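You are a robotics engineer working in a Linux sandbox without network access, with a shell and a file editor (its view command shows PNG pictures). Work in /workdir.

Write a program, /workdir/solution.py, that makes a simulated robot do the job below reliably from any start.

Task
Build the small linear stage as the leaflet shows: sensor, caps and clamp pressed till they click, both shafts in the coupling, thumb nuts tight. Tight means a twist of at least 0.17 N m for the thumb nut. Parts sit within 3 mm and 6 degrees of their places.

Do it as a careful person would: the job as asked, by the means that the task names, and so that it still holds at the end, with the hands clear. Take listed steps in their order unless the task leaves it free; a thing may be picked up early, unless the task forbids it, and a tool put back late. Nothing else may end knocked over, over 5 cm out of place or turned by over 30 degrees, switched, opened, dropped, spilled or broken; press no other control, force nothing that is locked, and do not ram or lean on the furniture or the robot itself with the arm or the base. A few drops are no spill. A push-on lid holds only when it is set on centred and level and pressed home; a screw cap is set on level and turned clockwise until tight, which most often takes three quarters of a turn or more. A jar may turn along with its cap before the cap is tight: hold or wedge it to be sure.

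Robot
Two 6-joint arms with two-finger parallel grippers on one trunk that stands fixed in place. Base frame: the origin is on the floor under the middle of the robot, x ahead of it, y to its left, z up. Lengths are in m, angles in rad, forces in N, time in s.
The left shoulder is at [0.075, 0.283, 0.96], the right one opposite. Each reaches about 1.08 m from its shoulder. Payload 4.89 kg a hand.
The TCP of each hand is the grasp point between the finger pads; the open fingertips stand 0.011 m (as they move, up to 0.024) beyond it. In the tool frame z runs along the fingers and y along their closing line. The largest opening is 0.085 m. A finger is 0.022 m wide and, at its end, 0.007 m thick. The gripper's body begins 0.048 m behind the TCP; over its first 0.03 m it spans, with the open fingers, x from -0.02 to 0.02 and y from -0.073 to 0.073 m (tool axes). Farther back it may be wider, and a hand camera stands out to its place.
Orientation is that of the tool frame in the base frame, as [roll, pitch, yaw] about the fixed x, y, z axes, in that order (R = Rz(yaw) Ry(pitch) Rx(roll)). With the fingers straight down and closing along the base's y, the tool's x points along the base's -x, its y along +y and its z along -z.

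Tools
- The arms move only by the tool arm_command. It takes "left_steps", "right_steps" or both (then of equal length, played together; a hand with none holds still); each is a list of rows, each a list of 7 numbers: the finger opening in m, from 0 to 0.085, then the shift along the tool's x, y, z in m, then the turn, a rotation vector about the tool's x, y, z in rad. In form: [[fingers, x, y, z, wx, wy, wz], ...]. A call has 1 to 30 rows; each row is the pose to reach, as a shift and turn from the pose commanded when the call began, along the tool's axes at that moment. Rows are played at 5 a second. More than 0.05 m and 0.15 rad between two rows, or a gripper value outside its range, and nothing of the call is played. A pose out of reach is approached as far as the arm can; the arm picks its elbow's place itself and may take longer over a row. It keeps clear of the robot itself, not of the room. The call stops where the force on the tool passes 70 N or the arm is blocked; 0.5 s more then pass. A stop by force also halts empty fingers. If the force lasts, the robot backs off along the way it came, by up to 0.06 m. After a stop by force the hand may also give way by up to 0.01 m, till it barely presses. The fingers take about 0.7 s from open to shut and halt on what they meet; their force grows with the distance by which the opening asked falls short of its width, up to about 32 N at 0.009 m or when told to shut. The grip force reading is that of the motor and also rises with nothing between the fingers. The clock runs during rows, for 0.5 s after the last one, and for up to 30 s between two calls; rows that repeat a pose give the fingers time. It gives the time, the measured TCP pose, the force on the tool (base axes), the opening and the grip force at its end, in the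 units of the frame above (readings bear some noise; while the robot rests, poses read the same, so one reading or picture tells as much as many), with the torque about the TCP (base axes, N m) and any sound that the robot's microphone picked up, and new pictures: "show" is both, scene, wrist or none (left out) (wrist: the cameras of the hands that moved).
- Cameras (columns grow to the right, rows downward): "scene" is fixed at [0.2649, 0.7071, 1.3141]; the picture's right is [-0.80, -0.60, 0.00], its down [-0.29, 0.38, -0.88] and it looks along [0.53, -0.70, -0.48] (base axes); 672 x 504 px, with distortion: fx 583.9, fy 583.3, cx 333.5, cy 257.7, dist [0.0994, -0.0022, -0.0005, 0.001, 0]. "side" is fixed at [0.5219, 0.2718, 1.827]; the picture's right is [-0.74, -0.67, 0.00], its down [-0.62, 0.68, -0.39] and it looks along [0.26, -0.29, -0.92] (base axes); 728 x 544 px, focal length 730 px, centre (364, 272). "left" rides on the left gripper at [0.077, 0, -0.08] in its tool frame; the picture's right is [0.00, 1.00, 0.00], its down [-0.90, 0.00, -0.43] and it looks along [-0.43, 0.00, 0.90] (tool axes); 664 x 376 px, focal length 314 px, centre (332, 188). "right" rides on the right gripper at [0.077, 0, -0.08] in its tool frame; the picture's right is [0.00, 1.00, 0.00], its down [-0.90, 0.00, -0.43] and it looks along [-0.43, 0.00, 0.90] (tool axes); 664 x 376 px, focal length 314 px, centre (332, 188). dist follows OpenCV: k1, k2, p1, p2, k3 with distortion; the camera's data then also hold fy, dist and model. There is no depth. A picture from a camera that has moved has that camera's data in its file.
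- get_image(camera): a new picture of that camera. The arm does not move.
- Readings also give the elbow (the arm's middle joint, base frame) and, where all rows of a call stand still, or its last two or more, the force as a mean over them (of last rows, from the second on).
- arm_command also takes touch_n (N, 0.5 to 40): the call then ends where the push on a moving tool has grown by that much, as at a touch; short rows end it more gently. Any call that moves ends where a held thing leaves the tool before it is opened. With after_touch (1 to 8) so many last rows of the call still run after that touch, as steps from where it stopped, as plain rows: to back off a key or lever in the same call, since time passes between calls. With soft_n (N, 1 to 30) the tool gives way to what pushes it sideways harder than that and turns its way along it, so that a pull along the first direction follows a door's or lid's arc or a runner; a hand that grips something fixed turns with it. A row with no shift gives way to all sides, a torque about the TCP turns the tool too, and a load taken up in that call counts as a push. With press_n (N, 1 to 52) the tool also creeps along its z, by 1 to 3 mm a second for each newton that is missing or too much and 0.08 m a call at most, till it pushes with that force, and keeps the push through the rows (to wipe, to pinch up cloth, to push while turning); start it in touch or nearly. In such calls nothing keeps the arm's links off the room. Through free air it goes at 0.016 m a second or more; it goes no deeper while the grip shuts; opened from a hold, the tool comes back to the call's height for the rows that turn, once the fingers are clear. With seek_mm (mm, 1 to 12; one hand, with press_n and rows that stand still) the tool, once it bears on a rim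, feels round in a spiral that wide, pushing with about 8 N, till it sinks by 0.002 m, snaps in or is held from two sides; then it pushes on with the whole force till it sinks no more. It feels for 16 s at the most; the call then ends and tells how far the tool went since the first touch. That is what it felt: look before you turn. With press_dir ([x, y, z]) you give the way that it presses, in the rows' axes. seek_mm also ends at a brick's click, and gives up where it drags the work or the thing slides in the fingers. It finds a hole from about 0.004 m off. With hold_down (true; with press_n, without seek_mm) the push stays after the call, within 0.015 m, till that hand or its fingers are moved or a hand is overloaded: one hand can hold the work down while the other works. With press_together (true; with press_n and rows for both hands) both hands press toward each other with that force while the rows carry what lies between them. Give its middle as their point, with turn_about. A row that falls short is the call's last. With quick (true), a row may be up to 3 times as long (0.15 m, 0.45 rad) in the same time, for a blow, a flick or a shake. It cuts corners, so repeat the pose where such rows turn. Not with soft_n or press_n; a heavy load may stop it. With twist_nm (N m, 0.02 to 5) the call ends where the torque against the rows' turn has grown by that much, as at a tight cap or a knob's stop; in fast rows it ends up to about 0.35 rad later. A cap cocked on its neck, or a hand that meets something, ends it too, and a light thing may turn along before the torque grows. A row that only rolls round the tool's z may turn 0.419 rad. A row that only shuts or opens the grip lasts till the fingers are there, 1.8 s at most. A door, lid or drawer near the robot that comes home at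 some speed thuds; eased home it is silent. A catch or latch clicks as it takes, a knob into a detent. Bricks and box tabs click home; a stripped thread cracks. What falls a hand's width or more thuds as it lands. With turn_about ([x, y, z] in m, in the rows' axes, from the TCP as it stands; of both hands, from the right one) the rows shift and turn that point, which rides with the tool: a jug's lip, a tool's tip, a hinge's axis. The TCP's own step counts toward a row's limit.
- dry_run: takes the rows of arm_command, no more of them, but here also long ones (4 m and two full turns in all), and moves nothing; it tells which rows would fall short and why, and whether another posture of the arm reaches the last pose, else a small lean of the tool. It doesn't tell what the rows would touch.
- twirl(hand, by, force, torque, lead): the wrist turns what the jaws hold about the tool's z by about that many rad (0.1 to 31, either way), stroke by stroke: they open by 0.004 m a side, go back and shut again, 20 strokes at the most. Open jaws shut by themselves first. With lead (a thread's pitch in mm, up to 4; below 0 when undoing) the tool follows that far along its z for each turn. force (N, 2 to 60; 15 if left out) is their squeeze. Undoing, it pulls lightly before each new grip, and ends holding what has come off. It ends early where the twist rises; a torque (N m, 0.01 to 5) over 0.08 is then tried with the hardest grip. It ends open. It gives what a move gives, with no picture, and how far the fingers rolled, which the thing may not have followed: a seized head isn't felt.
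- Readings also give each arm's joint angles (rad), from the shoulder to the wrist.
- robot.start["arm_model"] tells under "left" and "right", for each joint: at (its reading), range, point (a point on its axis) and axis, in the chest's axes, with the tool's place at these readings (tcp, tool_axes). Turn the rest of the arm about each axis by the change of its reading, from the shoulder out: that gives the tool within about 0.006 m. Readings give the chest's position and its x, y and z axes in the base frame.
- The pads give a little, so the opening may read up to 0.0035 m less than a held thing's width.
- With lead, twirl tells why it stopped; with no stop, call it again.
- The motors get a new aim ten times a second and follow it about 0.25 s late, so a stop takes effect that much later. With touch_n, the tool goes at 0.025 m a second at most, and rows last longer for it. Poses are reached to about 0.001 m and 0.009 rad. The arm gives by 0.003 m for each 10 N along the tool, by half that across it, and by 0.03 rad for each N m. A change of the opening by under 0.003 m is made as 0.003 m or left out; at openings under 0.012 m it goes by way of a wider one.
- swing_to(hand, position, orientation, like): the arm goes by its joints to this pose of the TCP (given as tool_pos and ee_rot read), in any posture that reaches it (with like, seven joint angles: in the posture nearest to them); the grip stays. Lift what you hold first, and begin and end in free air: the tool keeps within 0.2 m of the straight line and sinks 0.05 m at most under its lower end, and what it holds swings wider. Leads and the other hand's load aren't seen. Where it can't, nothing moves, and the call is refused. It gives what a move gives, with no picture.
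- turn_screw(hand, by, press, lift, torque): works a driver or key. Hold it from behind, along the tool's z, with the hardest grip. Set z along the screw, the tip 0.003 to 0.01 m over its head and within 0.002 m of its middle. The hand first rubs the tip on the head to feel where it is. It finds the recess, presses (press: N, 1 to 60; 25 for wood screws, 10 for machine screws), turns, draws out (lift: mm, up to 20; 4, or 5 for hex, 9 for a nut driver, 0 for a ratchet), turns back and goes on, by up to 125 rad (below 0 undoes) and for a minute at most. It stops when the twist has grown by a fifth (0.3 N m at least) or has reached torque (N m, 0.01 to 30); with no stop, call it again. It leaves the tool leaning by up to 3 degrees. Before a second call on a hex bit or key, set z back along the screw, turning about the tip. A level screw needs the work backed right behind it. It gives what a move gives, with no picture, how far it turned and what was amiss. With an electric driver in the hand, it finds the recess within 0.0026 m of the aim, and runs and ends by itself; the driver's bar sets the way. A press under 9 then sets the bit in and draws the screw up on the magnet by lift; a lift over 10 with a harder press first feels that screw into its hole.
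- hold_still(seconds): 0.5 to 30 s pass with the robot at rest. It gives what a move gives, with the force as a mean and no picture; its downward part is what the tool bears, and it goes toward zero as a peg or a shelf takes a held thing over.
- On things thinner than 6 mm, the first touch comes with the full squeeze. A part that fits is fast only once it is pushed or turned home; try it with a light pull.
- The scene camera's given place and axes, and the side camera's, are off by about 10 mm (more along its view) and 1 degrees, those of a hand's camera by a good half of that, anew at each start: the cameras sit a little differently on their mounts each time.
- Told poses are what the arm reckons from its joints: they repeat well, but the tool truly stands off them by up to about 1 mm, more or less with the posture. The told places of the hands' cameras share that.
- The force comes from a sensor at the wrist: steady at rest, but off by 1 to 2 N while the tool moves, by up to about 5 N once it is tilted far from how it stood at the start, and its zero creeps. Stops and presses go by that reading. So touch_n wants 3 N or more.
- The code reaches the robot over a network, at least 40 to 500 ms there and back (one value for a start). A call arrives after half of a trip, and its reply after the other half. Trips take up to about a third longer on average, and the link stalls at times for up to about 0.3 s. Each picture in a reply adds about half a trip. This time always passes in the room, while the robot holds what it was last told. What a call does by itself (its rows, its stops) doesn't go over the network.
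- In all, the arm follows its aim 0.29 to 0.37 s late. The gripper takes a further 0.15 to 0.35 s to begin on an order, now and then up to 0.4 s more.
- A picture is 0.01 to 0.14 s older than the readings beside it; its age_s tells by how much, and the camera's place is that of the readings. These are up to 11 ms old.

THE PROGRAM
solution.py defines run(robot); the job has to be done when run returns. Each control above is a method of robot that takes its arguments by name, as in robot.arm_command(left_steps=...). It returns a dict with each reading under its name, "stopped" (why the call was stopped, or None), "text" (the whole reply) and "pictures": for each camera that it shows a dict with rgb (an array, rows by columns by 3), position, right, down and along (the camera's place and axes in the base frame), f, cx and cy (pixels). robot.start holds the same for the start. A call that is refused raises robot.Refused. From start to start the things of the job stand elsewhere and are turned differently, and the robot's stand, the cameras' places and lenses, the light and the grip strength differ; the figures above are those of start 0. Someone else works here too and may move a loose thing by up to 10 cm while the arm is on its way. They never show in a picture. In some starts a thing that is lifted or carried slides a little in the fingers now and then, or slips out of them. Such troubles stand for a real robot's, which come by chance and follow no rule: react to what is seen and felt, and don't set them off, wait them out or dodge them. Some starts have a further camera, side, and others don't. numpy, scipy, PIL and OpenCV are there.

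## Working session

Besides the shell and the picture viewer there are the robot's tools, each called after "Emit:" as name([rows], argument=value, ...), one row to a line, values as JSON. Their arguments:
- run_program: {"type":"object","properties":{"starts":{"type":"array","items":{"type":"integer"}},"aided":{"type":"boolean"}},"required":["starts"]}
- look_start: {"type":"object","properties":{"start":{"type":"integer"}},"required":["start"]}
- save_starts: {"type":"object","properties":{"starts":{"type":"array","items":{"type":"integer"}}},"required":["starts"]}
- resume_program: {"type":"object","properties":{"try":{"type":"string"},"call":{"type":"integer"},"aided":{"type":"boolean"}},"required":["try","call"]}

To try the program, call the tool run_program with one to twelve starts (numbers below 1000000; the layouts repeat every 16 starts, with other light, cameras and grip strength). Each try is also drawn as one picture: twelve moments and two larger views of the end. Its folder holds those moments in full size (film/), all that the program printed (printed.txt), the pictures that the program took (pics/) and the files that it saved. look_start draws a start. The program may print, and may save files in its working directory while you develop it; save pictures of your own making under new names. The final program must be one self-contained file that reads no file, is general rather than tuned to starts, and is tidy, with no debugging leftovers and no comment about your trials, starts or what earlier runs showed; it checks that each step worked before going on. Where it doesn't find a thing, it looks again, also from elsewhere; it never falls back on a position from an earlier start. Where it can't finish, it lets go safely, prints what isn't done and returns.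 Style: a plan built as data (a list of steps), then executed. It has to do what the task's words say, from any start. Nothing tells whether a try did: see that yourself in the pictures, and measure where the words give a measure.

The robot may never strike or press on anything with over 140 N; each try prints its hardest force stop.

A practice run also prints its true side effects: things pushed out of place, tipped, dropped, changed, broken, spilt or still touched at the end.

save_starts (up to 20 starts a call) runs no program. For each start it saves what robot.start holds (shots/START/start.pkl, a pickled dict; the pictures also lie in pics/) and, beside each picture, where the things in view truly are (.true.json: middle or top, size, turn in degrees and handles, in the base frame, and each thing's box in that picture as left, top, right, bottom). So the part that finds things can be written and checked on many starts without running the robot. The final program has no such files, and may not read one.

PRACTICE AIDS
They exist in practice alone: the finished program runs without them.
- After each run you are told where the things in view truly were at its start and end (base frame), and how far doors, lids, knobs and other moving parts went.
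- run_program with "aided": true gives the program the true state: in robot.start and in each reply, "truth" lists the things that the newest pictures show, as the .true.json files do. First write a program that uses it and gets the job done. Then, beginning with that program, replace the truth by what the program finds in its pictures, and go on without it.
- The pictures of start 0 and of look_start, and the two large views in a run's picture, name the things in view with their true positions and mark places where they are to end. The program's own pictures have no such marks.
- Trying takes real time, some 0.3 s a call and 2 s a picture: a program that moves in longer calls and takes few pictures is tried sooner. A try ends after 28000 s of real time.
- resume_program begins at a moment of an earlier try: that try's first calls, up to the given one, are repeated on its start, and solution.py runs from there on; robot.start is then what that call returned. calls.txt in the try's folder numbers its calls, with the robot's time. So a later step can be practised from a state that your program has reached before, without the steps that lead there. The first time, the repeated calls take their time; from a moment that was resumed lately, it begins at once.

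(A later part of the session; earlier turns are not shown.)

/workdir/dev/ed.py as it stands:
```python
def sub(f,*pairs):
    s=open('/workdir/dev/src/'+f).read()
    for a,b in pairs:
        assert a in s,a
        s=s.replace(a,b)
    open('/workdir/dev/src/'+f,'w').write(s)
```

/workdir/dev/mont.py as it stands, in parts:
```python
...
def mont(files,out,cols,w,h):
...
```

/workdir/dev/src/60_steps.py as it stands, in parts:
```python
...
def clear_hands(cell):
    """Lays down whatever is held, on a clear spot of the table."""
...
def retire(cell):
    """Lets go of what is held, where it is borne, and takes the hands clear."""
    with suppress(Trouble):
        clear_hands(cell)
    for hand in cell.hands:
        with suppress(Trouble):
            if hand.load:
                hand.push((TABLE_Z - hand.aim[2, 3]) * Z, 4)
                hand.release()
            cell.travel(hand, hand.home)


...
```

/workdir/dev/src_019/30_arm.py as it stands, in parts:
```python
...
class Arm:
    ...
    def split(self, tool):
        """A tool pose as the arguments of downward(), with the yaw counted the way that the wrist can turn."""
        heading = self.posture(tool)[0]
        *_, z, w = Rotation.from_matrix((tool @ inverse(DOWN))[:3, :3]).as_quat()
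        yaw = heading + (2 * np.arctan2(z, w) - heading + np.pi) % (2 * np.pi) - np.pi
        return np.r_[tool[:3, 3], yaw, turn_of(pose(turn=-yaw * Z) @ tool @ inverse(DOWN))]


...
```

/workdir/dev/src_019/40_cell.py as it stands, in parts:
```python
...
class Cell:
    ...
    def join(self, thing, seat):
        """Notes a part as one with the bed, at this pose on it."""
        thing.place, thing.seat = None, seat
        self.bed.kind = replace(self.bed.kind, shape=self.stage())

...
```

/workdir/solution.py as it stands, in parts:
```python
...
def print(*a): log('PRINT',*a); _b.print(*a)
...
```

```bash
cd /workdir && cut -c1-190 runs/020_start100/log.txt | head -50
```

```text
survey [ 4.3 -6.3  3.3][-0.4 -0.1  0.8] [-3.2 -0.2 -8.4][-0.3 -0.3 -0.1] missing [] bed [814.8 -58.4 739.6][  0.   -0.1 -88. ]
STEP click_in first cap call 18 t 34.6 cpu 24
   spot cap True [1093.1 -404.   746.5][ 0. -0. 90.] pics [9, 10, 11]  | true err [ 0.1  2.  -1.5] tilt 0 on bed [357.6 267.7   8. ]
   inspect cap True [1093.1 -404.   746.5][ 0. -0. 90.] pic 11  | true err [ 0.1  2.  -1.5] tilt 0 on bed [357.6 267.7   8. ]
   DRAG cap [1093.1 -404.   746.5][ 0. -0. 90.]
      # 28 r {'touch_n': 4} F [-1.4, 1.2, 1.7] M [-0.15, -0.07, -0.01] w 0.0 stopped in row 12 touch 
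      # 29 r {'press_n': np.float64(4.7252042), 'press_dir': [-0.0006009437937576899, 0.49869904565150047, 0.8667750000622072]} F [-1.0, 2.2, 4.5] M [-0.08, -0.18, 0.02] w 0.0 None 
   DRAGGED [1068.1 -447.3  746.5][ 0. -0. 90.]
   inspect cap True [1068.9 -447.2  746.6][-0. -0. 90.] pic 12  | true err [-0.1  0.8 -1.4] tilt 0 on bed [398.7 242.2   8. ]
   grasp right w 0.016 cost 0.18 lean 30 roll 9 spare 36 stop [ 859.  -340.   766.9] 30
   load pic 14 score 0.64 d [-0.1  0.  -0.3] [-0.   0.2 -0. ] w 0.0161  | true err [ 0.   0.9 -0.5] tilt 0 on bed [284.8  47.1  39. ]
      # 42 r {'touch_n': 4} F [-1.2, 1.5, 0.6] M [-0.18, -0.12, -0.03] w 0.0161 stopped in row 11 touch 
      at [283.5  45.6   7.3][ 0.1  0.1 -2.2]
   inspect cap True [ 869.  -340.2  748. ][  0.   -0.  -90.2] pic 15  | true err [-1.   0.8 -0. ] tilt 0 on bed [284.8  47.1   8. ]
   grasp right w 0.016 cost 0.0 lean 0 roll 4 spare 114 stop False
   load pic 17 score 0.82 d [0.  0.1 0.2] [-0.   0.3 -0.1] w 0.0161  | true err [-1.2  0.4 -0. ] tilt 0 on bed [-35.9   2.3 108. ]
   bed True 0.74 d [-1.3 -2.1 -0.5][-0.1 -0.   0.1]  | true err [-0.4  0.8 -0.9] tilt 0
   load pic 18 score 0.8 d [0.2 0.1 0.1] [-0.1  0.1 -0.1] w 0.0161  | true err [-1.1  0.6 -0.3] tilt 0 on bed [-37.   -0.7  71. ]
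   bed True 0.68 d [-0.4 -0.5  0.1][-0.2  0.   0. ]  | true err [-0.9  1.2 -0.7] tilt 0
      # 58 r {'touch_n': 4} F [0.5, -0.1, 1.9] M [0.02, 0.06, 0.02] w 0.0161 stopped in row 11 touch 
      at [-37.   -0.1  60.1][-0.  -0.1  0.1]
      # 59 r {'touch_n': 26} F [-2.8, 0.9, 3.8] M [-0.08, 0.08, 0.01] w 0.0161 stopped in row 13 touch {'heard': 'snap'}
      at [-36.9  -0.3  58.9][ 0.2 -0.1  0.1]
STEP click_in second cap call 61 t 166.7 cpu 28
   inspect cap True [ 937.4 -234.6  748. ][ 0.  -0.1 64.8] pic 19  | true err [-0.6  1.4 -0. ] tilt 0 on bed [182.3 118.7   8. ]
   grasp right w 0.016 cost 0.0 lean 0 roll -28 spare 29 stop False
   load pic 21 score 0.81 d [0.1 0.1 0.3] [-0. -0. -0.] w 0.0161  | true err [-0.6  1.1 -0.4] tilt 0 on bed [158.1  -0.5 108. ]
   bed True 0.77 d [-0.1  0.1  0.1][0.1 0.1 0. ]  | true err [-0.8  1.4 -0.6] tilt 0
   load pic 22 score 0.84 d [0.2 0.1 0.2] [-0. -0.  0.] w 0.0161  | true err [-1.5  0.6  0.2] tilt 0 on bed [158.1   0.5  71. ]
   bed True 0.73 d [ 0.1  0.2 -0.3][ 0.1 -0.1 -0. ]  | true err [-0.7  1.2 -0.9] tilt 0
      # 75 r {'touch_n': 4} F [0.3, 0.2, 1.1] M [-0.02, 0.1, 0.01] w 0.0161 stopped in row 11 touch 
      at [158.8  -0.3  60.8][ -0.1   0.  180. ]
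      # 76 r {'touch_n': 26} F [0.5, 1.0, 3.1] M [-0.15, 0.01, 0.01] w 0.0161 stopped in row 12 touch {'heard': 'snap'}
      at [158.9  -0.7  59.3][ -0.1  -0.3 180. ]
PRINT The linear stage is built.
END cpu 29 calls 80 pics 23
```

```bash
cd /workdir && grep -A0 -E "DRAWN? bed" runs/01[4-9]*/log.txt | cut -c1-120; cat dev/src/*.py > solution.py; python3 - <<'E'
import ast,re,collections
s=open('/workdir/solution.py').read(); t=ast.parse(s)
print('lines',s.count('\n'),'max len',max(map(len,s.splitlines())), 'n>120',sum(len(l)>120 for l in s.splitlines()))
names=collections.Counter(re.findall(r'[A-Za-z_]\w*',s))
defs=[n.name for n in ast.walk(t) if isinstance(n,(ast.FunctionDef,ast.ClassDef))]
for n in t.body:
    if isinstance(n,ast.Assign):
        for g in n.targets: defs+=[x.id for x in ast.walk(g) if isinstance(x,ast.Name)]
    if isinstance(n,(ast.Import,ast.ImportFrom)): defs+=[a.asname or a.name for a in n.names]
print('unused',[d for d in defs if names[d]<2])
print([l for l in s.splitlines() if re.search(r'truth|open\(|print\(|#(?! -)',l)])
E
python3 -m pyflakes solution.py 2>&1 | head; cat dev/src/10_solids.py
```

```text
runs/014_start47/log.txt:   DRAW bed [863.7  27.1 740. ][  -0.1    0.2 -118.9]
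--
runs/014_start47/log.txt:   DRAWN bed [832.6  27.2 740.4][  -0.1   -0.  -118.8]
--
runs/017_start63/log.txt:   DRAW bed [864.8  26.7 740.6][  -0.4   -0.2 -118.9]
--
runs/017_start63/log.txt:   DRAWN bed [833.7  51.4 740.5][  -0.1    0.  -118.8]
--
runs/018_start95/log.txt:   DRAW bed [864.8  27.5 739.5][   0.1    0.1 -118.8]
--
runs/018_start95/log.txt:   DRAWN bed [834.9  27.8 739.8][  -0.1    0.1 -119.1]
--
runs/019_start111/log.txt:   DRAW bed [864.3  27.  740.1][   0.1   -0.1 -118.9]
--
runs/019_start111/log.txt:   DRAWN bed [834.7  27.2 740.2][   0.1    0.  -119. ]
lines 1847 max len 129 n>120 26
unused []
['        print("The linear stage is built.")', '        print(f"Stopped: {trouble}. Not done:", ", ".join(f"{step.part} ({step.action.__name__})" for step in steps))']
python3.13: No module named pyflakes
# ---------------------------------------------------------------- solids

TABLE, GREY, BLACK, RED, BLUE, ORANGE, GOLD, WOOD, STEEL, UNSEEN = range(10)
COLOURS = np.array([[94, 120, 106], [125, 125, 125], [28, 28, 28], [115, 36, 32], [43, 73, 135], [176, 84, 32],
                    [135, 105, 28], [150, 112, 65], [110, 110, 110]], float)


class Prism:
    """A convex outline drawn out along an axis; the outline runs anticlockwise in the next two axes."""

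    def __init__(self, colour, axis, outline, low, high):
        outline = np.array(outline, float) * MM
        count = len(outline)
        order = np.argsort([(axis + 1) % 3, (axis + 2) % 3, axis])
        below, above = (np.c_[outline, np.full(count, end * MM)][:, order] for end in (low, high))
        along = np.eye(3)[axis]
        sides = unit(np.cross(np.roll(below, -1, 0) - below, along))
        side = np.arange(count)
        self.colour = colour
        self.corners = np.r_[below, above]
        self.normals = np.r_[sides, [-along, along]]
        self.offsets = np.r_[np.sum(sides * below, 1), -low * MM, high * MM]
        self.starts = np.r_[below, above, below]
        self.ends = np.r_[np.roll(below, -1, 0), np.roll(above, -1, 0), above]
        self.flanks = self.normals[np.c_[np.tile(side, 3), np.r_[[count] * count, [count + 1] * count, np.roll(side, 1)]]]
        self.smooth = np.sum(self.flanks[:, 0] * self.flanks[:, 1], 1) > 0.6

    def moved(self, frame):
        """This prism in the frame's parent."""
        out, turn = copy(self), frame[:3, :3].T
        out.corners, out.starts, out.ends = (carry(frame, points) for points in (self.corners, self.starts, self.ends))
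        out.normals, out.flanks = self.normals @ turn, self.flanks @ turn
        out.offsets = self.offsets + out.normals @ frame[:3, 3]
        return out


def box(colour, x, y, z):
    (x0, x1), (y0, y1) = sorted(x), sorted(y)
    return Prism(colour, 2, [(x0, y0), (x1, y0), (x1, y1), (x0, y1)], *z)


def rod(colour, axis, centre, radius, span):
    count = 24 if radius > 6 else 12
    angles = np.arange(count) * 2 * np.pi / count
    radius = radius * 2 / (1 + np.cos(np.pi / count))
    return Prism(colour, axis, np.array(centre) + radius * np.c_[np.cos(angles), np.sin(angles)], *span)


def both(half):
    return -half, half


class Shape:
    """A union of prisms that rays can be cast at."""

    def __init__(self, *prisms):
        self.prisms = prisms
        for name in ("corners", "normals", "offsets", "starts", "ends", "flanks", "smooth"):
            setattr(self, name, np.concatenate([getattr(prism, name) for prism in prisms]))
        counts = [len(prism.offsets) for prism in prisms]
        self.first = np.cumsum([0] + counts[:-1])
        self.owner = np.repeat(np.arange(len(prisms)), counts)
        self.colours = np.array([prism.colour for prism in prisms])
        self.low, self.high = self.corners.min(0), self.corners.max(0)
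        self.radius = np.linalg.norm(self.corners, axis=1).max()

    def cast(self, eye, rays):
        """For each ray: how many of its lengths away it hits (inf if not), the colour and the normal there."""
        reach, colour, normal = np.full(len(rays), np.inf), np.full(len(rays), TABLE), np.zeros((len(rays), 3))
        ends = (np.array([self.low, self.high]) - eye)[:, None] / np.where(rays == 0, 1e-12, rays)
        near = np.flatnonzero(ends.min(0).max(1) <= ends.max(0).min(1))
        if len(near):
            slope = (rays[near] @ self.normals.T).astype(np.float32)
            slope[slope == 0] = 1e-12
            t = (self.offsets - self.normals @ eye).astype(np.float32) / slope
            entries = np.where(slope < 0, t, -np.inf)
            enter = np.maximum.reduceat(entries, self.first, axis=1)
            leave = np.minimum.reduceat(np.where(slope > 0, t, np.inf), self.first, axis=1)
            enter[(enter > leave) | (enter < 0)] = np.inf
            prism = enter.argmin(1)
            face = np.where(self.owner == prism[:, None], entries, -np.inf).argmax(1)
            hit = np.isfinite(enter.min(1))
            reach[near] = enter.min(1)
            colour[near[hit]], normal[near[hit]] = self.colours[prism[hit]], self.normals[face[hit]]
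        return reach, colour, normal

    def distances(self, points):
        """A lower bound on each point's distance from each prism; below 0 inside it."""
        return np.maximum.reduceat(points @ self.normals.T - self.offsets, self.first, axis=1)

    def distance(self, points):
        return self.distances(points).min(1)

    def skin(self, random, count):
        """So many points just under the surface, and their colours."""
        points = random.uniform(self.low, self.high, (40 * count, 3))
        points = points[abs(self.distance(points) + MM) < MM][:count]
        return points, self.colours[self.distances(points).argmin(1)]

    def along_edges(self, edges, counts):
        """So many points on each of these edges, and the edges' directions there."""
        counts = np.ceil(counts).astype(int)
        edge = np.repeat(edges, counts)
        share = (np.arange(len(edge)) - np.repeat(np.cumsum(counts) - counts, counts) + 0.5) / np.repeat(counts, counts)
        run = self.ends[edge] - self.starts[edge]
        return self.starts[edge] + share[:, None] * run, unit(run)

    @cached_property
    def cloud(self):
        """Points all over the shape's edges, and in the middle of each prism."""
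        lengths = np.linalg.norm(self.ends - self.starts, axis=1)
        middles = [prism.corners.mean(0) for prism in self.prisms]
        points = np.r_[self.corners, self.along_edges(np.arange(len(lengths)), lengths / (7 * MM))[0], middles]
        return points[np.unique(np.round(points / (2 * MM)), axis=0, return_index=True)[1]]

    def outline(self, eye, focal, spacing):
        """Points about every few pixels on the edges seen from eye: place, direction, colours left and right."""
        facing = np.einsum("eki,ei->ek", self.flanks, eye - self.starts) > 0
        shown = np.flatnonzero(np.where(self.smooth, facing[:, 0] != facing[:, 1], facing.any(1)))
        angle = np.linalg.norm(unit(self.starts[shown] - eye) - unit(self.ends[shown] - eye), axis=1)
        points, runs = self.along_edges(shown, angle * focal / spacing)
        rays = points - eye
        depth = np.linalg.norm(rays, axis=1)
        aside = unit(np.cross(rays, runs)) * (depth / focal)[:, None] * 0.7
        reach, colour, normal = (np.split(a, 3) for a in self.cast(eye, np.r_[rays, rays - aside, rays + aside]))
        crease = np.sum(normal[1] * normal[2], 1) < 0.5
        keep = (reach[0] > 1 - 0.25 * MM / depth) & ((colour[1] != colour[2]) | crease)
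        return points[keep], runs[keep], colour[1][keep], colour[2][keep]


def touches(first, second, margin):
    """Whether two (shape, pose) pairs come closer than the margin."""
    if gap(first[1], second[1])[0] > first[0].radius + second[0].radius + margin:
        return False
    for (shape, place), (other, other_place) in ((first, second), (second, first)):
        points = carry(inverse(place) @ other_place, other.cloud)
        points = points[np.all((points > shape.low - margin) & (points < shape.high + margin), axis=1)]
        if len(points) and shape.distance(points).min() < margin:
            return True
    return False
```

```bash
cd /workdir && cat > dev/e1.py <<'E'
exec(open('dev/ed.py').read())
sub('60_steps.py',
('''    with suppress(Trouble):
        clear_hands(cell)
''','''    with suppress(Exception):
        clear_hands(cell)
'''))
E
python3 dev/e1.py; cat dev/src/*.py > solution.py; python3 -c "import solution; print(len(solution.PLAN))"; md5sum solution.py
```

```text
19
4f6a26053735dc255353a7a483208f2c  solution.py
```

Emit:
run_program(starts=[124,125,126,127,128,129,130,131,132,133,134,135])

```text
start 124: the program ran to its end; ended at 1046 s after 338 calls; force stops 0; side effects: none; picture: runs/021_start124/film.png
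truly, at the start (base frame, m): stage bed middle [0.865, -0.152, 0.778], turned -89.0 degrees; small carriage middle [0.898, -0.443, 0.767], turned -171.0 degrees; lead screw middle [0.762, -0.143, 0.751], turned -106.0 degrees; shaft coupling middle [0.902, 0.242, 0.757], turned 171.0 degrees; stepper motor middle [0.721, 0.235, 0.761], turned -80.0 degrees; stage plate middle [0.911, 0.339, 0.761], turned -107.0 degrees; limit sensor middle [0.665, 0.022, 0.755], turned 175.0 degrees; bearing cap middle [0.951, -0.118, 0.748], turned 102.0 degrees; bearing cap middle [0.74, -0.304, 0.748], turned 33.0 degrees; motor clamp middle [0.875, 0.108, 0.748], turned -31.0 degrees; thumb nut middle [0.681, -0.285, 0.749], turned -2.0 degrees; thumb nut middle [0.943, -0.513, 0.749], turned 61.0 degrees; parts rest middle [0.898, 0.296, 0.748], turned -107.0 degrees
truly, at the end (base frame, m): stage bed middle [0.865, -0.152, 0.778], turned -89.0 degrees; small carriage middle [0.866, -0.208, 0.787], turned -88.0 degrees; lead screw middle [0.867, -0.205, 0.786], turned -88.0 degrees; shaft coupling middle [0.863, -0.088, 0.785], turned -179.0 degrees; stepper motor middle [0.862, -0.043, 0.786], turned -88.0 degrees; stage plate middle [0.866, -0.208, 0.803], turned -87.0 degrees; limit sensor middle [0.841, -0.274, 0.775], turned 92.0 degrees; bearing cap middle [0.864, -0.115, 0.799], turned 91.0 degrees; bearing cap middle [0.869, -0.311, 0.799], turned 91.0 degrees; motor clamp middle [0.862, -0.041, 0.815], turned -89.0 degrees; thumb nut middle [0.846, -0.191, 0.817], turned 87.0 degrees; thumb nut middle [0.887, -0.225, 0.817], turned 156.0 degrees
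The linear stage is built.

start 125: the program ran to its end; ended at 955 s after 304 calls; force stops 0; side effects: none; picture: runs/021_start125/film.png
truly, at the start (base frame, m): stage bed middle [0.836, -0.019, 0.778], turned -90.0 degrees; small carriage middle [0.885, -0.487, 0.767], turned -26.0 degrees; lead screw middle [0.7, -0.037, 0.751], turned 90.0 degrees; shaft coupling middle [0.835, 0.274, 0.757], turned -175.0 degrees; stepper motor middle [0.711, 0.334, 0.761], turned 95.0 degrees; stage plate middle [0.819, 0.37, 0.761], turned -93.0 degrees; limit sensor middle [0.642, -0.275, 0.755], turned 167.0 degrees; bearing cap middle [0.952, -0.316, 0.748], turned 44.0 degrees; bearing cap middle [0.812, -0.254, 0.748], turned -161.0 degrees; motor clamp middle [0.928, 0.058, 0.748], turned -35.0 degrees; thumb nut middle [0.762, -0.139, 0.749], turned 43.0 degrees; thumb nut middle [0.679, -0.234, 0.749], turned -151.0 degrees; parts rest middle [0.817, 0.325, 0.748], turned -93.0 degrees
truly, at the end (base frame, m): stage bed middle [0.836, -0.019, 0.778], turned -90.0 degrees; small carriage middle [0.836, -0.075, 0.787], turned -89.0 degrees; lead screw middle [0.836, -0.072, 0.786], turned -90.0 degrees; shaft coupling middle [0.837, 0.045, 0.785], turned 0.0 degrees; stepper motor middle [0.837, 0.089, 0.786], turned -90.0 degrees; stage plate middle [0.836, -0.076, 0.803], turned -90.0 degrees; limit sensor middle [0.809, -0.14, 0.775], turned 90.0 degrees; bearing cap middle [0.836, -0.178, 0.799], turned 90.0 degrees; bearing cap middle [0.836, 0.018, 0.799], turned -90.0 degrees; motor clamp middle [0.837, 0.092, 0.815], turned -90.0 degrees; thumb nut middle [0.856, -0.093, 0.817], turned 127.0 degrees; thumb nut middle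 [0.816, -0.058, 0.817], turned -54.0 degrees; parts rest middle [0.817, 0.325, 0.748], turned -93.0 degrees
The linear stage is built.

start 126: the program ran to its end; ended at 951 s after 306 calls; force stops 0; side effects: none; picture: runs/021_start126/film.png
truly, at the start (base frame, m): stage bed middle [0.806, -0.201, 0.778], turned -85.0 degrees; small carriage middle [0.898, -0.532, 0.767], turned 154.0 degrees; lead screw middle [0.709, -0.241, 0.751], turned -95.0 degrees; shaft coupling middle [1.023, 0.088, 0.757], turned -150.0 degrees; stepper motor middle [0.628, -0.305, 0.761], turned 112.0 degrees; stage plate middle [0.969, 0.168, 0.761], turned -68.0 degrees; limit sensor middle [0.9, -0.348, 0.755], turned 99.0 degrees; bearing cap middle [0.793, -0.533, 0.748], turned 138.0 degrees; bearing cap middle [0.938, -0.39, 0.748], turned -124.0 degrees; motor clamp middle [0.799, 0.201, 0.748], turned -33.0 degrees; thumb nut middle [0.977, -0.492, 0.749], turned 124.0 degrees; thumb nut middle [0.698, -0.436, 0.749], turned 141.0 degrees
truly, at the end (base frame, m): stage bed middle [0.806, -0.201, 0.778], turned -85.0 degrees; small carriage middle [0.811, -0.256, 0.787], turned 96.0 degrees; lead screw middle [0.811, -0.253, 0.786], turned -85.0 degrees; shaft coupling middle [0.8, -0.136, 0.785], turned -175.0 degrees; stepper motor middle [0.795, -0.092, 0.786], turned -84.0 degrees; stage plate middle [0.811, -0.256, 0.803], turned -84.0 degrees; limit sensor middle [0.79, -0.324, 0.775], turned 95.0 degrees; bearing cap middle [0.802, -0.164, 0.799], turned 95.0 degrees; bearing cap middle [0.821, -0.36, 0.799], turned -84.0 degrees; motor clamp middle [0.795, -0.091, 0.815], turned -85.0 degrees; thumb nut middle [0.833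, -0.272, 0.817], turned -158.0 degrees; thumb nut middle [0.789, -0.241, 0.817], turned -121.0 degrees
The linear stage is built.

start 127: the program ran to its end; ended at 1028 s after 351 calls; force stops 0; side effects: none; picture: runs/021_start127/film.png
truly, at the start (base frame, m): stage bed middle [0.865, 0.027, 0.778], turned -119.0 degrees; small carriage middle [0.844, -0.374, 0.767], turned -85.0 degrees; lead screw middle [0.66, -0.114, 0.751], turned 91.0 degrees; shaft coupling middle [0.851, 0.297, 0.757], turned 162.0 degrees; stepper motor middle [0.696, 0.332, 0.761], turned 164.0 degrees; stage plate middle [0.875, 0.391, 0.761], turned -116.0 degrees; limit sensor middle [0.98, -0.31, 0.755], turned -30.0 degrees; bearing cap middle [0.848, -0.473, 0.748], turned 152.0 degrees; bearing cap middle [1.041, -0.413, 0.748], turned 101.0 degrees; motor clamp middle [0.659, 0.126, 0.748], turned -157.0 degrees; thumb nut middle [0.899, -0.235, 0.749], turned 111.0 degrees; thumb nut middle [0.912, -0.329, 0.749], turned -107.0 degrees; parts rest middle [0.855, 0.351, 0.748], turned -116.0 degrees
truly, at the end (base frame, m): stage bed middle [0.835, 0.027, 0.778], turned -119.0 degrees; small carriage middle [0.808, -0.021, 0.787], turned -118.0 degrees; lead screw middle [0.81, -0.018, 0.786], turned -119.0 degrees; shaft coupling middle [0.866, 0.084, 0.785], turned 151.0 degrees; stepper motor middle [0.887, 0.122, 0.786], turned -119.0 degrees; stage plate middle [0.808, -0.021, 0.803], turned -118.0 degrees; limit sensor middle [0.753, -0.066, 0.775], turned 61.0 degrees; bearing cap middle [0.853, 0.06, 0.799], turned 61.0 degrees; bearing cap middle [0.758, -0.112, 0.799], turned 61.0 degrees; motor clamp middle [0.888,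 0.124, 0.815], turned -119.0 degrees; thumb nut middle [0.817, -0.046, 0.817], turned -154.0 degrees; thumb nut middle [0.799, 0.005, 0.817], turned -5.0 degrees
The linear stage is built.

start 128: the program ran to its end; ended at 1147 s after 369 calls; force stops 0; side effects: none; picture: runs/021_start128/film.png
truly, at the start (base frame, m): stage bed middle [0.881, -0.032, 0.778], turned -92.0 degrees; small carriage middle [0.889, -0.509, 0.767], turned 44.0 degrees; lead screw middle [0.781, 0.061, 0.751], turned 82.0 degrees; shaft coupling middle [0.97, 0.284, 0.757], turned -145.0 degrees; stepper motor middle [0.686, -0.052, 0.761], turned -79.0 degrees; stage plate middle [0.909, 0.36, 0.761], turned -63.0 degrees; limit sensor middle [0.686, -0.186, 0.755], turned -38.0 degrees; bearing cap middle [0.773, -0.226, 0.748], turned 75.0 degrees; bearing cap middle [1.015, -0.392, 0.748], turned 55.0 degrees; motor clamp middle [0.707, 0.045, 0.748], turned 10.0 degrees; thumb nut middle [0.839, -0.4, 0.749], turned 75.0 degrees; thumb nut middle [0.721, -0.432, 0.749], turned 19.0 degrees; parts rest middle [0.929, 0.32, 0.748], turned -63.0 degrees
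truly, at the end (base frame, m): stage bed middle [0.881, -0.033, 0.778], turned -92.0 degrees; small carriage middle [0.88, -0.089, 0.787], turned 89.0 degrees; lead screw middle [0.88, -0.086, 0.786], turned -92.0 degrees; shaft coupling middle [0.884, 0.032, 0.785], turned 177.0 degrees; stepper motor middle [0.885, 0.076, 0.786], turned -92.0 degrees; stage plate middle [0.88, -0.089, 0.803], turned -91.0 degrees; limit sensor middle [0.851, -0.153, 0.775], turned -92.0 degrees; bearing cap middle [0.877, -0.192, 0.799], turned 89.0 degrees; bearing cap middle [0.883, 0.004, 0.799], turned 88.0 degrees; motor clamp middle [0.885, 0.078, 0.815], turned 88.0 degrees; thumb nut middle [0.86, -0.071, 0.817], turned 177.0 degrees; thumb nut middle [0.899, -0.107, 0.817], turned 111.0 degrees
The linear stage is built.

start 129: the program ran to its end; ended at 945 s after 296 calls; force stops 0; side effects: none; picture: runs/021_start129/film.png
truly, at the start (base frame, m): stage bed middle [0.817, 0.039, 0.778], turned -79.0 degrees; small carriage middle [0.747, -0.19, 0.767], turned 23.0 degrees; lead screw middle [0.674, 0.23, 0.751], turned -86.0 degrees; shaft coupling middle [0.938, 0.306, 0.757], turned -155.0 degrees; stepper motor middle [0.767, 0.318, 0.761], turned -102.0 degrees; stage plate middle [0.891, 0.39, 0.761], turned -73.0 degrees; limit sensor middle [0.888, -0.362, 0.755], turned -163.0 degrees; bearing cap middle [0.952, -0.191, 0.748], turned 31.0 degrees; bearing cap middle [0.801, -0.352, 0.748], turned 125.0 degrees; motor clamp middle [0.957, 0.028, 0.748], turned -69.0 degrees; thumb nut middle [0.757, -0.296, 0.749], turned 139.0 degrees; thumb nut middle [0.698, -0.071, 0.749], turned 116.0 degrees
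truly, at the end (base frame, m): stage bed middle [0.817, 0.039, 0.778], turned -79.0 degrees; small carriage middle [0.828, -0.016, 0.787], turned 101.0 degrees; lead screw middle [0.827, -0.013, 0.786], turned -79.0 degrees; shaft coupling middle [0.805, 0.102, 0.785], turned -169.0 degrees; stepper motor middle [0.797, 0.146, 0.786], turned -79.0 degrees; stage plate middle [0.827, -0.016, 0.803], turned -79.0 degrees; limit sensor middle [0.813, -0.085, 0.775], turned -79.0 degrees; bearing cap middle [0.81, 0.075, 0.799], turned 101.0 degrees; bearing cap middle [0.847, -0.117, 0.799], turned 101.0 degrees; motor clamp middle [0.797, 0.148, 0.815], turned 101.0 degrees; thumb nut middle [0.851, -0.03, 0.817], turned -127.0 degrees; thumb nut middle [0.805, -0.003, 0.817], turned -145.0 degrees
The linear stage is built.

start 130: the program ran to its end; ended at 1078 s after 313 calls; force stops 0; side effects: none; picture: runs/021_start130/film.png
truly, at the start (base frame, m): stage bed middle [0.834, -0.014, 0.778], turned -88.0 degrees; small carriage middle [0.698, -0.275, 0.767], turned 10.0 degrees; lead screw middle [0.734, -0.017, 0.751], turned -85.0 degrees; shaft coupling middle [0.854, 0.285, 0.757], turned -162.0 degrees; stepper motor middle [0.669, -0.041, 0.761], turned 92.0 degrees; stage plate middle [0.818, 0.375, 0.761], turned -80.0 degrees; limit sensor middle [0.868, -0.261, 0.755], turned -84.0 degrees; bearing cap middle [0.988, -0.373, 0.748], turned 154.0 degrees; bearing cap middle [0.653, -0.142, 0.748], turned -151.0 degrees; motor clamp middle [0.65, 0.116, 0.748], turned -14.0 degrees; thumb nut middle [1.082, -0.312, 0.749], turned 148.0 degrees; thumb nut middle [0.731, -0.182, 0.749], turned -63.0 degrees; parts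 rest middle [0.826, 0.331, 0.748], turned -80.0 degrees
truly, at the end (base frame, m): stage bed middle [0.834, -0.014, 0.778], turned -88.0 degrees; small carriage middle [0.835, -0.069, 0.787], turned 92.0 degrees; lead screw middle [0.835, -0.066, 0.786], turned -88.0 degrees; shaft coupling middle [0.832, 0.051, 0.785], turned 2.0 degrees; stepper motor middle [0.83, 0.095, 0.786], turned -88.0 degrees; stage plate middle [0.835, -0.07, 0.803], turned 92.0 degrees; limit sensor middle [0.81, -0.136, 0.775], turned -88.0 degrees; bearing cap middle [0.838, -0.173, 0.799], turned 92.0 degrees; bearing cap middle [0.833, 0.023, 0.799], turned -88.0 degrees; motor clamp middle [0.83, 0.097, 0.815], turned 92.0 degrees; thumb nut middle [0.856, -0.087, 0.817], turned -9.0 degrees; thumb nut middle [0.814, -0.052, 0.817], turned 23.0 degrees; parts rest middle [0.826, 0.331, 0.748], turned -80.0 degrees
The linear stage is built.

start 131: the program ran to its end; ended at 941 s after 274 calls; force stops 0; side effects: none; picture: runs/021_start131/film.png
truly, at the start (base frame, m): stage bed middle [0.817, 0.014, 0.778], turned -89.0 degrees; small carriage middle [0.665, -0.047, 0.767], turned -151.0 degrees; lead screw middle [0.672, 0.118, 0.751], turned 121.0 degrees; shaft coupling middle [0.954, 0.308, 0.757], turned -151.0 degrees; stepper motor middle [0.722, 0.295, 0.761], turned -154.0 degrees; stage plate middle [0.902, 0.39, 0.761], turned -69.0 degrees; limit sensor middle [0.755, -0.281, 0.755], turned 130.0 degrees; bearing cap middle [0.671, -0.17, 0.748], turned 97.0 degrees; bearing cap middle [0.799, -0.317, 0.748], turned 85.0 degrees; motor clamp middle [0.918, -0.098, 0.748], turned 145.0 degrees; thumb nut middle [0.86,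 -0.356, 0.749], turned -44.0 degrees; thumb nut middle [0.796, -0.241, 0.749], turned 176.0 degrees
truly, at the end (base frame, m): stage bed middle [0.817, 0.014, 0.778], turned -89.0 degrees; small carriage middle [0.818, -0.043, 0.787], turned -88.0 degrees; lead screw middle [0.818, -0.039, 0.786], turned -89.0 degrees; shaft coupling middle [0.816, 0.078, 0.785], turned -179.0 degrees; stepper motor middle [0.815, 0.122, 0.786], turned -89.0 degrees; stage plate middle [0.818, -0.042, 0.803], turned -88.0 degrees; limit sensor middle [0.792, -0.108, 0.775], turned 91.0 degrees; bearing cap middle [0.82, -0.145, 0.799], turned 91.0 degrees; bearing cap middle [0.816, 0.051, 0.799], turned 91.0 degrees; motor clamp middle [0.815, 0.125, 0.815], turned 91.0 degrees; thumb nut middle [0.838, -0.06, 0.817], turned 56.0 degrees; thumb nut middle [0.797, -0.025, 0.817], turned -84.0 degrees
The linear stage is built.

start 132: the program ran to its end; ended at 1125 s after 343 calls; force stops 0; side effects: none; picture: runs/021_start132/film.png
truly, at the start (base frame, m): stage bed middle [0.813, -0.058, 0.778], turned -88.0 degrees; small carriage middle [0.661, -0.487, 0.767], turned -63.0 degrees; lead screw middle [0.677, 0.03, 0.751], turned -112.0 degrees; shaft coupling middle [0.94, 0.22, 0.757], turned -175.0 degrees; stepper motor middle [0.717, 0.206, 0.761], turned 176.0 degrees; stage plate middle [0.925, 0.316, 0.761], turned -93.0 degrees; limit sensor middle [0.729, -0.215, 0.755], turned 80.0 degrees; bearing cap middle [0.938, -0.236, 0.748], turned 65.0 degrees; bearing cap middle [1.093, -0.406, 0.748], turned 90.0 degrees; motor clamp middle [0.94, 0.063, 0.748], turned 55.0 degrees; thumb nut middle [0.956, -0.309, 0.749], turned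 14.0 degrees; thumb nut middle [0.686, -0.191, 0.749], turned -164.0 degrees; parts rest middle [0.922, 0.271, 0.748], turned -93.0 degrees
truly, at the end (base frame, m): stage bed middle [0.813, -0.058, 0.778], turned -88.0 degrees; small carriage middle [0.815, -0.114, 0.787], turned -87.0 degrees; lead screw middle [0.815, -0.11, 0.786], turned -88.0 degrees; shaft coupling middle [0.811, 0.007, 0.785], turned 2.0 degrees; stepper motor middle [0.81, 0.05, 0.786], turned -88.0 degrees; stage plate middle [0.815, -0.113, 0.803], turned 93.0 degrees; limit sensor middle [0.791, -0.18, 0.775], turned 92.0 degrees; bearing cap middle [0.812, -0.021, 0.799], turned 92.0 degrees; bearing cap middle [0.819, -0.217, 0.799], turned -88.0 degrees; motor clamp middle [0.809, 0.053, 0.815], turned 92.0 degrees; thumb nut middle [0.836, -0.131, 0.817], turned 111.0 degrees; thumb nut middle [0.795, -0.097, 0.817], turned -70.0 degrees
The linear stage is built.

start 133: the program ran to its end; ended at 1210 s after 392 calls; force stops 0; side effects: none; picture: runs/021_start133/film.png
truly, at the start (base frame, m): stage bed middle [0.831, 0.038, 0.778], turned 92.0 degrees; small carriage middle [0.748, -0.401, 0.767], turned 156.0 degrees; lead screw middle [0.721, -0.055, 0.751], turned -102.0 degrees; shaft coupling middle [0.916, 0.287, 0.757], turned -178.0 degrees; stepper motor middle [0.754, 0.293, 0.761], turned 100.0 degrees; stage plate middle [0.905, 0.384, 0.761], turned -96.0 degrees; limit sensor middle [0.842, -0.265, 0.755], turned -178.0 degrees; bearing cap middle [0.92, -0.219, 0.748], turned 144.0 degrees; bearing cap middle [0.949, -0.152, 0.748], turned 176.0 degrees; motor clamp middle [0.948, 0.127, 0.748], turned -95.0 degrees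; thumb nut middle [0.981, -0.363, 0.749], turned -175.0 degrees; thumb nut middle [0.928, -0.289, 0.749], turned 68.0 degrees
truly, at the end (base frame, m): stage bed middle [0.831, 0.038, 0.778], turned 92.0 degrees; small carriage middle [0.829, 0.092, 0.787], turned -88.0 degrees; lead screw middle [0.829, 0.09, 0.786], turned 92.0 degrees; shaft coupling middle [0.833, -0.025, 0.785], turned -178.0 degrees; stepper motor middle [0.835, -0.07, 0.786], turned 92.0 degrees; stage plate middle [0.829, 0.093, 0.803], turned 92.0 degrees; limit sensor middle [0.853, 0.16, 0.775], turned -89.0 degrees; bearing cap middle [0.825, 0.197, 0.799], turned 92.0 degrees; bearing cap middle [0.832, 0.001, 0.799], turned 92.0 degrees; motor clamp middle [0.835, -0.073, 0.815], turned -88.0 degrees; thumb nut middle [0.808, 0.11, 0.817], turned -62.0 degrees; thumb nut middle [0.85, 0.075, 0.817], turned -169.0 degrees
The linear stage is built.

start 134: the program ran to its end; ended at 935 s after 292 calls; force stops 0; side effects: none; picture: runs/021_start134/film.png
truly, at the start (base frame, m): stage bed middle [0.813, -0.046, 0.778], turned -83.0 degrees; small carriage middle [0.749, -0.348, 0.767], turned 78.0 degrees; lead screw middle [0.725, -0.042, 0.751], turned -90.0 degrees; shaft coupling middle [0.998, 0.232, 0.757], turned -170.0 degrees; stepper motor middle [0.736, 0.26, 0.761], turned -169.0 degrees; stage plate middle [0.975, 0.326, 0.761], turned -88.0 degrees; limit sensor middle [0.748, -0.277, 0.755], turned -179.0 degrees; bearing cap middle [0.834, -0.292, 0.748], turned -92.0 degrees; bearing cap middle [0.874, -0.46, 0.748], turned 100.0 degrees; motor clamp middle [0.665, 0.032, 0.748], turned 19.0 degrees; thumb nut middle [0.673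, -0.083, 0.749], turned -39.0 degrees; thumb nut middle [0.747, -0.433, 0.749], turned -49.0 degrees; parts rest middle [0.977, 0.281, 0.748], turned -88.0 degrees
truly, at the end (base frame, m): stage bed middle [0.813, -0.046, 0.778], turned -83.0 degrees; small carriage middle [0.819, -0.1, 0.787], turned 98.0 degrees; lead screw middle [0.819, -0.097, 0.786], turned -83.0 degrees; shaft coupling middle [0.805, 0.018, 0.785], turned -173.0 degrees; stepper motor middle [0.799, 0.062, 0.786], turned -83.0 degrees; stage plate middle [0.82, -0.1, 0.803], turned 98.0 degrees; limit sensor middle [0.801, -0.169, 0.775], turned -83.0 degrees; bearing cap middle [0.832, -0.204, 0.799], turned -83.0 degrees; bearing cap middle [0.808, -0.009, 0.799], turned 97.0 degrees; motor clamp middle [0.799, 0.064, 0.815], turned 97.0 degrees; thumb nut middle [0.797, -0.085, 0.817], turned 46.0 degrees; thumb nut middle [0.842, -0.116, 0.817], turned 43.0 degrees
The linear stage is built.

start 135: the program ran to its end; ended at 985 s after 297 calls; force stops 0; side effects: none; picture: runs/021_start135/film.png
truly, at the start (base frame, m): stage bed middle [0.831, -0.168, 0.778], turned -89.0 degrees; small carriage middle [0.75, -0.442, 0.767], turned 172.0 degrees; lead screw middle [0.69, -0.184, 0.751], turned -96.0 degrees; shaft coupling middle [0.935, 0.09, 0.757], turned 174.0 degrees; stepper motor middle [0.7, 0.001, 0.761], turned -163.0 degrees; stage plate middle [0.939, 0.187, 0.761], turned -104.0 degrees; limit sensor middle [0.936, -0.173, 0.755], turned -157.0 degrees; bearing cap middle [0.84, -0.411, 0.748], turned -60.0 degrees; bearing cap middle [0.866, -0.692, 0.748], turned -111.0 degrees; motor clamp middle [0.738, 0.12, 0.748],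 turned -2.0 degrees; thumb nut middle [0.909, -0.403, 0.749], turned 156.0 degrees; thumb nut middle [0.876, -0.634, 0.749], turned -90.0 degrees
truly, at the end (base frame, m): stage bed middle [0.831, -0.168, 0.778], turned -89.0 degrees; small carriage middle [0.832, -0.223, 0.787], turned -88.0 degrees; lead screw middle [0.832, -0.22, 0.786], turned -89.0 degrees; shaft coupling middle [0.829, -0.103, 0.785], turned -179.0 degrees; stepper motor middle [0.828, -0.059, 0.786], turned -89.0 degrees; stage plate middle [0.832, -0.223, 0.803], turned -88.0 degrees; limit sensor middle [0.807, -0.289, 0.775], turned -89.0 degrees; bearing cap middle [0.83, -0.131, 0.799], turned -89.0 degrees; bearing cap middle [0.835, -0.327, 0.799], turned -89.0 degrees; motor clamp middle [0.828, -0.057, 0.815], turned -89.0 degrees; thumb nut middle [0.812, -0.206, 0.817], turned -116.0 degrees; thumb nut middle [0.853, -0.24, 0.817], turned 16.0 degrees
The linear stage is built.
```

```bash
cd /workdir; ls runs/021_start133 runs/021_start133/film; grep -n -i -E "twirl|snap|click" runs/021_start133/calls.txt | head; sed -n 30,36p runs/021_start133/calls.txt; tail -3 runs/021_start133/calls.txt; ls runs/021_start133/pics | tail -4
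```

```text
runs/021_start133:
calls.txt
film
film.png
pics
printed.txt
solution.py

runs/021_start133/film:
00_0s.png
01_27s.png
02_103s.png
03_135s.png
04_202s.png
05_256s.png
06_364s.png
07_454s.png
08_639s.png
09_827s.png
10_1149s.png
11_1210s.png
323:323 827.1 s twirl
324:324 897.5 s twirl
325:325 912.0 s twirl
370:370 1078.3 s twirl
371:371 1148.6 s twirl
372:372 1162.5 s twirl
30 90.2 s get_image
31 91.7 s arm_command
32 94.3 s arm_command
33 96.1 s arm_command
34 97.7 s arm_command
35 103.4 s arm_command
36 107.5 s arm_command
390 1202.2 s get_image
391 1207.6 s arm_command
392 1209.6 s arm_command
436_left.json
436_left.png
439_right.json
439_right.png
```

View /workdir/runs/021_start133/film.png

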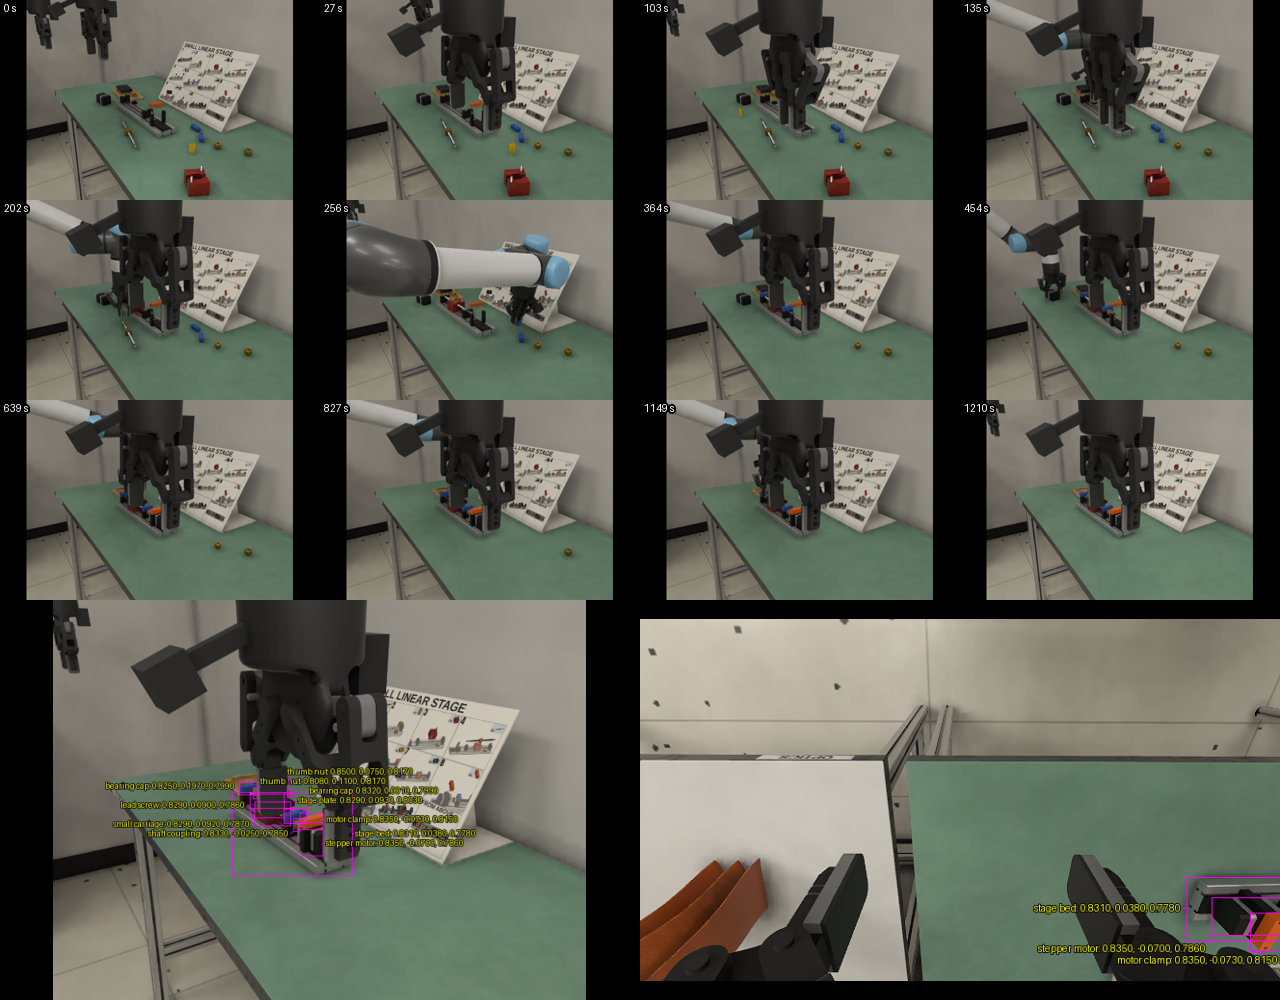

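```bash
cd /workdir && cat > dev/endchk.py <<'E'
import sys,numpy as np
N='carriage screw coupling motor plate sensor cap cap clamp nut nut'.split()
G={'carriage':[(55,0)],'screw':[(52,0)],'coupling':[(-64.3,0)],'motor':[(-108,0)],'plate':[(55,0)],'sensor':[(121,-27)],'cap':[(-37,0),(159,0)],'clamp':[(-111,0)],'nut':[(37,-20),(73,20)]}
for l in sys.stdin:
    v=list(map(float,l.split())); st,b,a,P=int(v[0]),np.array(v[1:3]),np.radians(v[3]),np.reshape(v[4:],(-1,2))
    Q=(P-b)@np.array([[np.cos(a),-np.sin(a)],[np.sin(a),np.cos(a)]])
    E=[min((q-g for g in G[n]),key=np.linalg.norm) for n,q in zip(N,Q)]
    print(st,'worst %.1f'%max(map(np.linalg.norm,E)),' '.join(f'{n[:4]}{e[0]:+.1f},{e[1]:+.1f}' for n,e in zip(N,E)))
E
python3 dev/endchk.py <<'E'
124 865 -152 -89 866 -208 867 -205 863 -88 862 -43 866 -208 841 -274 864 -115 869 -311 862 -41 846 -191 887 -225
125 836 -19 -90 836 -75 836 -72 837 45 837 89 836 -76 809 -140 836 -178 836 18 837 92 856 -93 816 -58
126 806 -201 -85 811 -256 811 -253 800 -136 795 -92 811 -256 790 -324 802 -164 821 -360 795 -91 833 -272 789 -241
127 835 27 -119 808 -21 810 -18 866 84 887 122 808 -21 753 -66 853 60 758 -112 888 124 817 -46 799 5
128 881 -33 -92 880 -89 880 -86 884 32 885 76 880 -89 851 -153 877 -192 883 4 885 78 860 -71 899 -107
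129 817 39 -79 828 -16 827 -13 805 102 797 146 827 -16 813 -85 810 75 847 -117 797 148 851 -30 805 -3
130 834 -14 -88 835 -69 835 -66 832 51 830 95 835 -70 810 -136 838 -173 833 23 830 97 856 -87 814 -52
131 817 14 -89 818 -43 818 -39 816 78 815 122 818 -42 792 -108 820 -145 816 51 815 125 838 -60 797 -25
132 813 -58 -88 815 -114 815 -110 811 7 810 50 815 -113 791 -180 812 -21 819 -217 809 53 836 -131 795 -97
133 831 38 92 829 92 829 90 833 -25 835 -70 829 93 853 160 825 197 832 1 835 -73 808 110 850 75
134 813 -46 -83 819 -100 819 -97 805 18 799 62 820 -100 801 -169 832 -204 808 -9 799 64 797 -85 842 -116
135 831 -168 -89 832 -223 832 -220 829 -103 828 -59 832 -223 807 -289 830 -131 835 -327 828 -57 812 -206 853 -240
E
cat > dev/lastpics.py <<'E'
import sys,glob,cv2,numpy as np
sys.path.insert(0,'dev'); from mont import mont
ims=[]
for d in sorted(glob.glob(f'runs/{sys.argv[1]}_start*')):
    f=sorted(glob.glob(d+'/pics/*.png'))[-2]; im=cv2.imread(f); cv2.putText(im,d.split('start')[1],(10,30),0,1,(0,255,255),2); ims.append(im)
mont(ims,'dev/m1.png',3,600,340)
E
python3 dev/lastpics.py 021
```

```text
124 worst 1.7 carr+1.0,+0.0 scre+1.0,+1.1 coup+0.3,-0.9 moto-1.0,-1.1 plat+1.0,+0.0 sens+0.6,+0.9 cap-0.0,-0.4 cap+0.0,+1.2 clam-0.0,-1.1 nut+1.7,+0.3 nut+0.4,+0.7
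125 worst 2.0 carr+1.0,-0.0 scre+1.0,-0.0 coup+0.3,+1.0 moto+0.0,+1.0 plat+2.0,-0.0 sens+0.0,-0.0 cap+0.0,-0.0 cap+0.0,+0.0 clam+0.0,+1.0 nut+1.0,-0.0 nut+2.0,-0.0
126 worst 2.1 carr+0.2,+0.2 scre+0.2,+0.4 coup-1.0,-0.3 moto-1.5,-1.5 plat+0.2,+0.2 sens+0.1,+0.3 cap-0.2,-0.8 cap+0.7,+1.1 clam+0.5,-1.4 nut+0.1,+0.7 nut+1.4,-0.4
127 worst 0.9 carr+0.1,-0.3 scre-0.5,-0.0 coup-0.6,-0.5 moto-0.3,-0.6 plat+0.1,-0.3 sens+0.1,+0.4 cap-0.6,-0.3 cap-0.1,+0.0 clam+0.5,-0.7 nut-0.4,-0.4 nut-0.3,-0.8
128 worst 1.7 carr+1.0,+1.0 scre+1.0,+0.9 coup-0.8,+0.7 moto-1.1,+0.2 plat+1.0,+1.0 sens-0.0,+1.2 cap+0.0,+1.6 cap-0.0,+0.7 clam-0.1,+0.1 nut+1.7,+0.3 nut+0.3,+0.6
129 worst 1.9 carr+1.1,+0.3 scre+1.0,-0.1 coup+0.2,+0.2 moto-0.9,+0.8 plat+0.9,-0.7 sens-0.0,-0.6 cap+0.3,-0.0 cap-0.1,-0.3 clam+0.2,+1.2 nut+1.2,+0.2 nut+1.9,+0.2
130 worst 1.6 carr+0.0,-0.9 scre+0.0,-0.8 coup-0.7,+0.3 moto-1.1,-0.2 plat+1.0,-1.0 sens+0.1,-1.2 cap+0.0,-1.6 cap-0.0,+0.3 clam-0.1,-0.1 nut+0.7,-0.6 nut+0.3,-1.3
131 worst 2.0 carr+2.0,+0.0 scre+1.0,+0.1 coup+0.3,+0.1 moto-0.0,-0.1 plat+1.0,+0.0 sens+0.5,-0.1 cap+0.0,+0.2 cap-0.0,-0.4 clam-0.0,-0.1 nut+1.4,-0.3 nut+1.6,-0.7
132 worst 1.5 carr+1.0,+0.0 scre+0.0,+0.2 coup-0.7,+0.3 moto-0.0,+0.8 plat+0.0,+0.1 sens+0.2,+0.8 cap-0.0,+0.3 cap+0.1,+0.4 clam-0.1,-0.1 nut+0.8,+0.4 nut+1.3,+0.6
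133 worst 1.3 carr-1.0,+0.1 scre+0.0,+0.2 coup+1.3,+0.2 moto-0.1,-0.2 plat+0.0,+0.1 sens+0.2,+0.8 cap+0.1,+0.4 cap-0.0,+0.3 clam-0.1,-0.1 nut-0.2,+0.5 nut-0.7,-0.3
134 worst 1.2 carr-0.7,-0.6 scre-0.6,-0.3 coup-0.2,-0.1 moto-0.9,-0.7 plat-0.5,+0.4 sens-0.4,+0.1 cap+0.1,-0.4 cap-0.3,-0.5 clam+0.1,-0.5 nut-0.2,-0.6 nut+0.0,+0.3
135 worst 1.5 carr+0.0,+0.0 scre+0.0,+0.1 coup-0.7,-0.9 moto-1.0,-1.1 plat+0.0,+0.0 sens-0.4,+0.9 cap-0.0,-0.4 cap+0.0,+1.2 clam-0.0,-1.1 nut+0.7,+0.3 nut-0.6,+0.7
```

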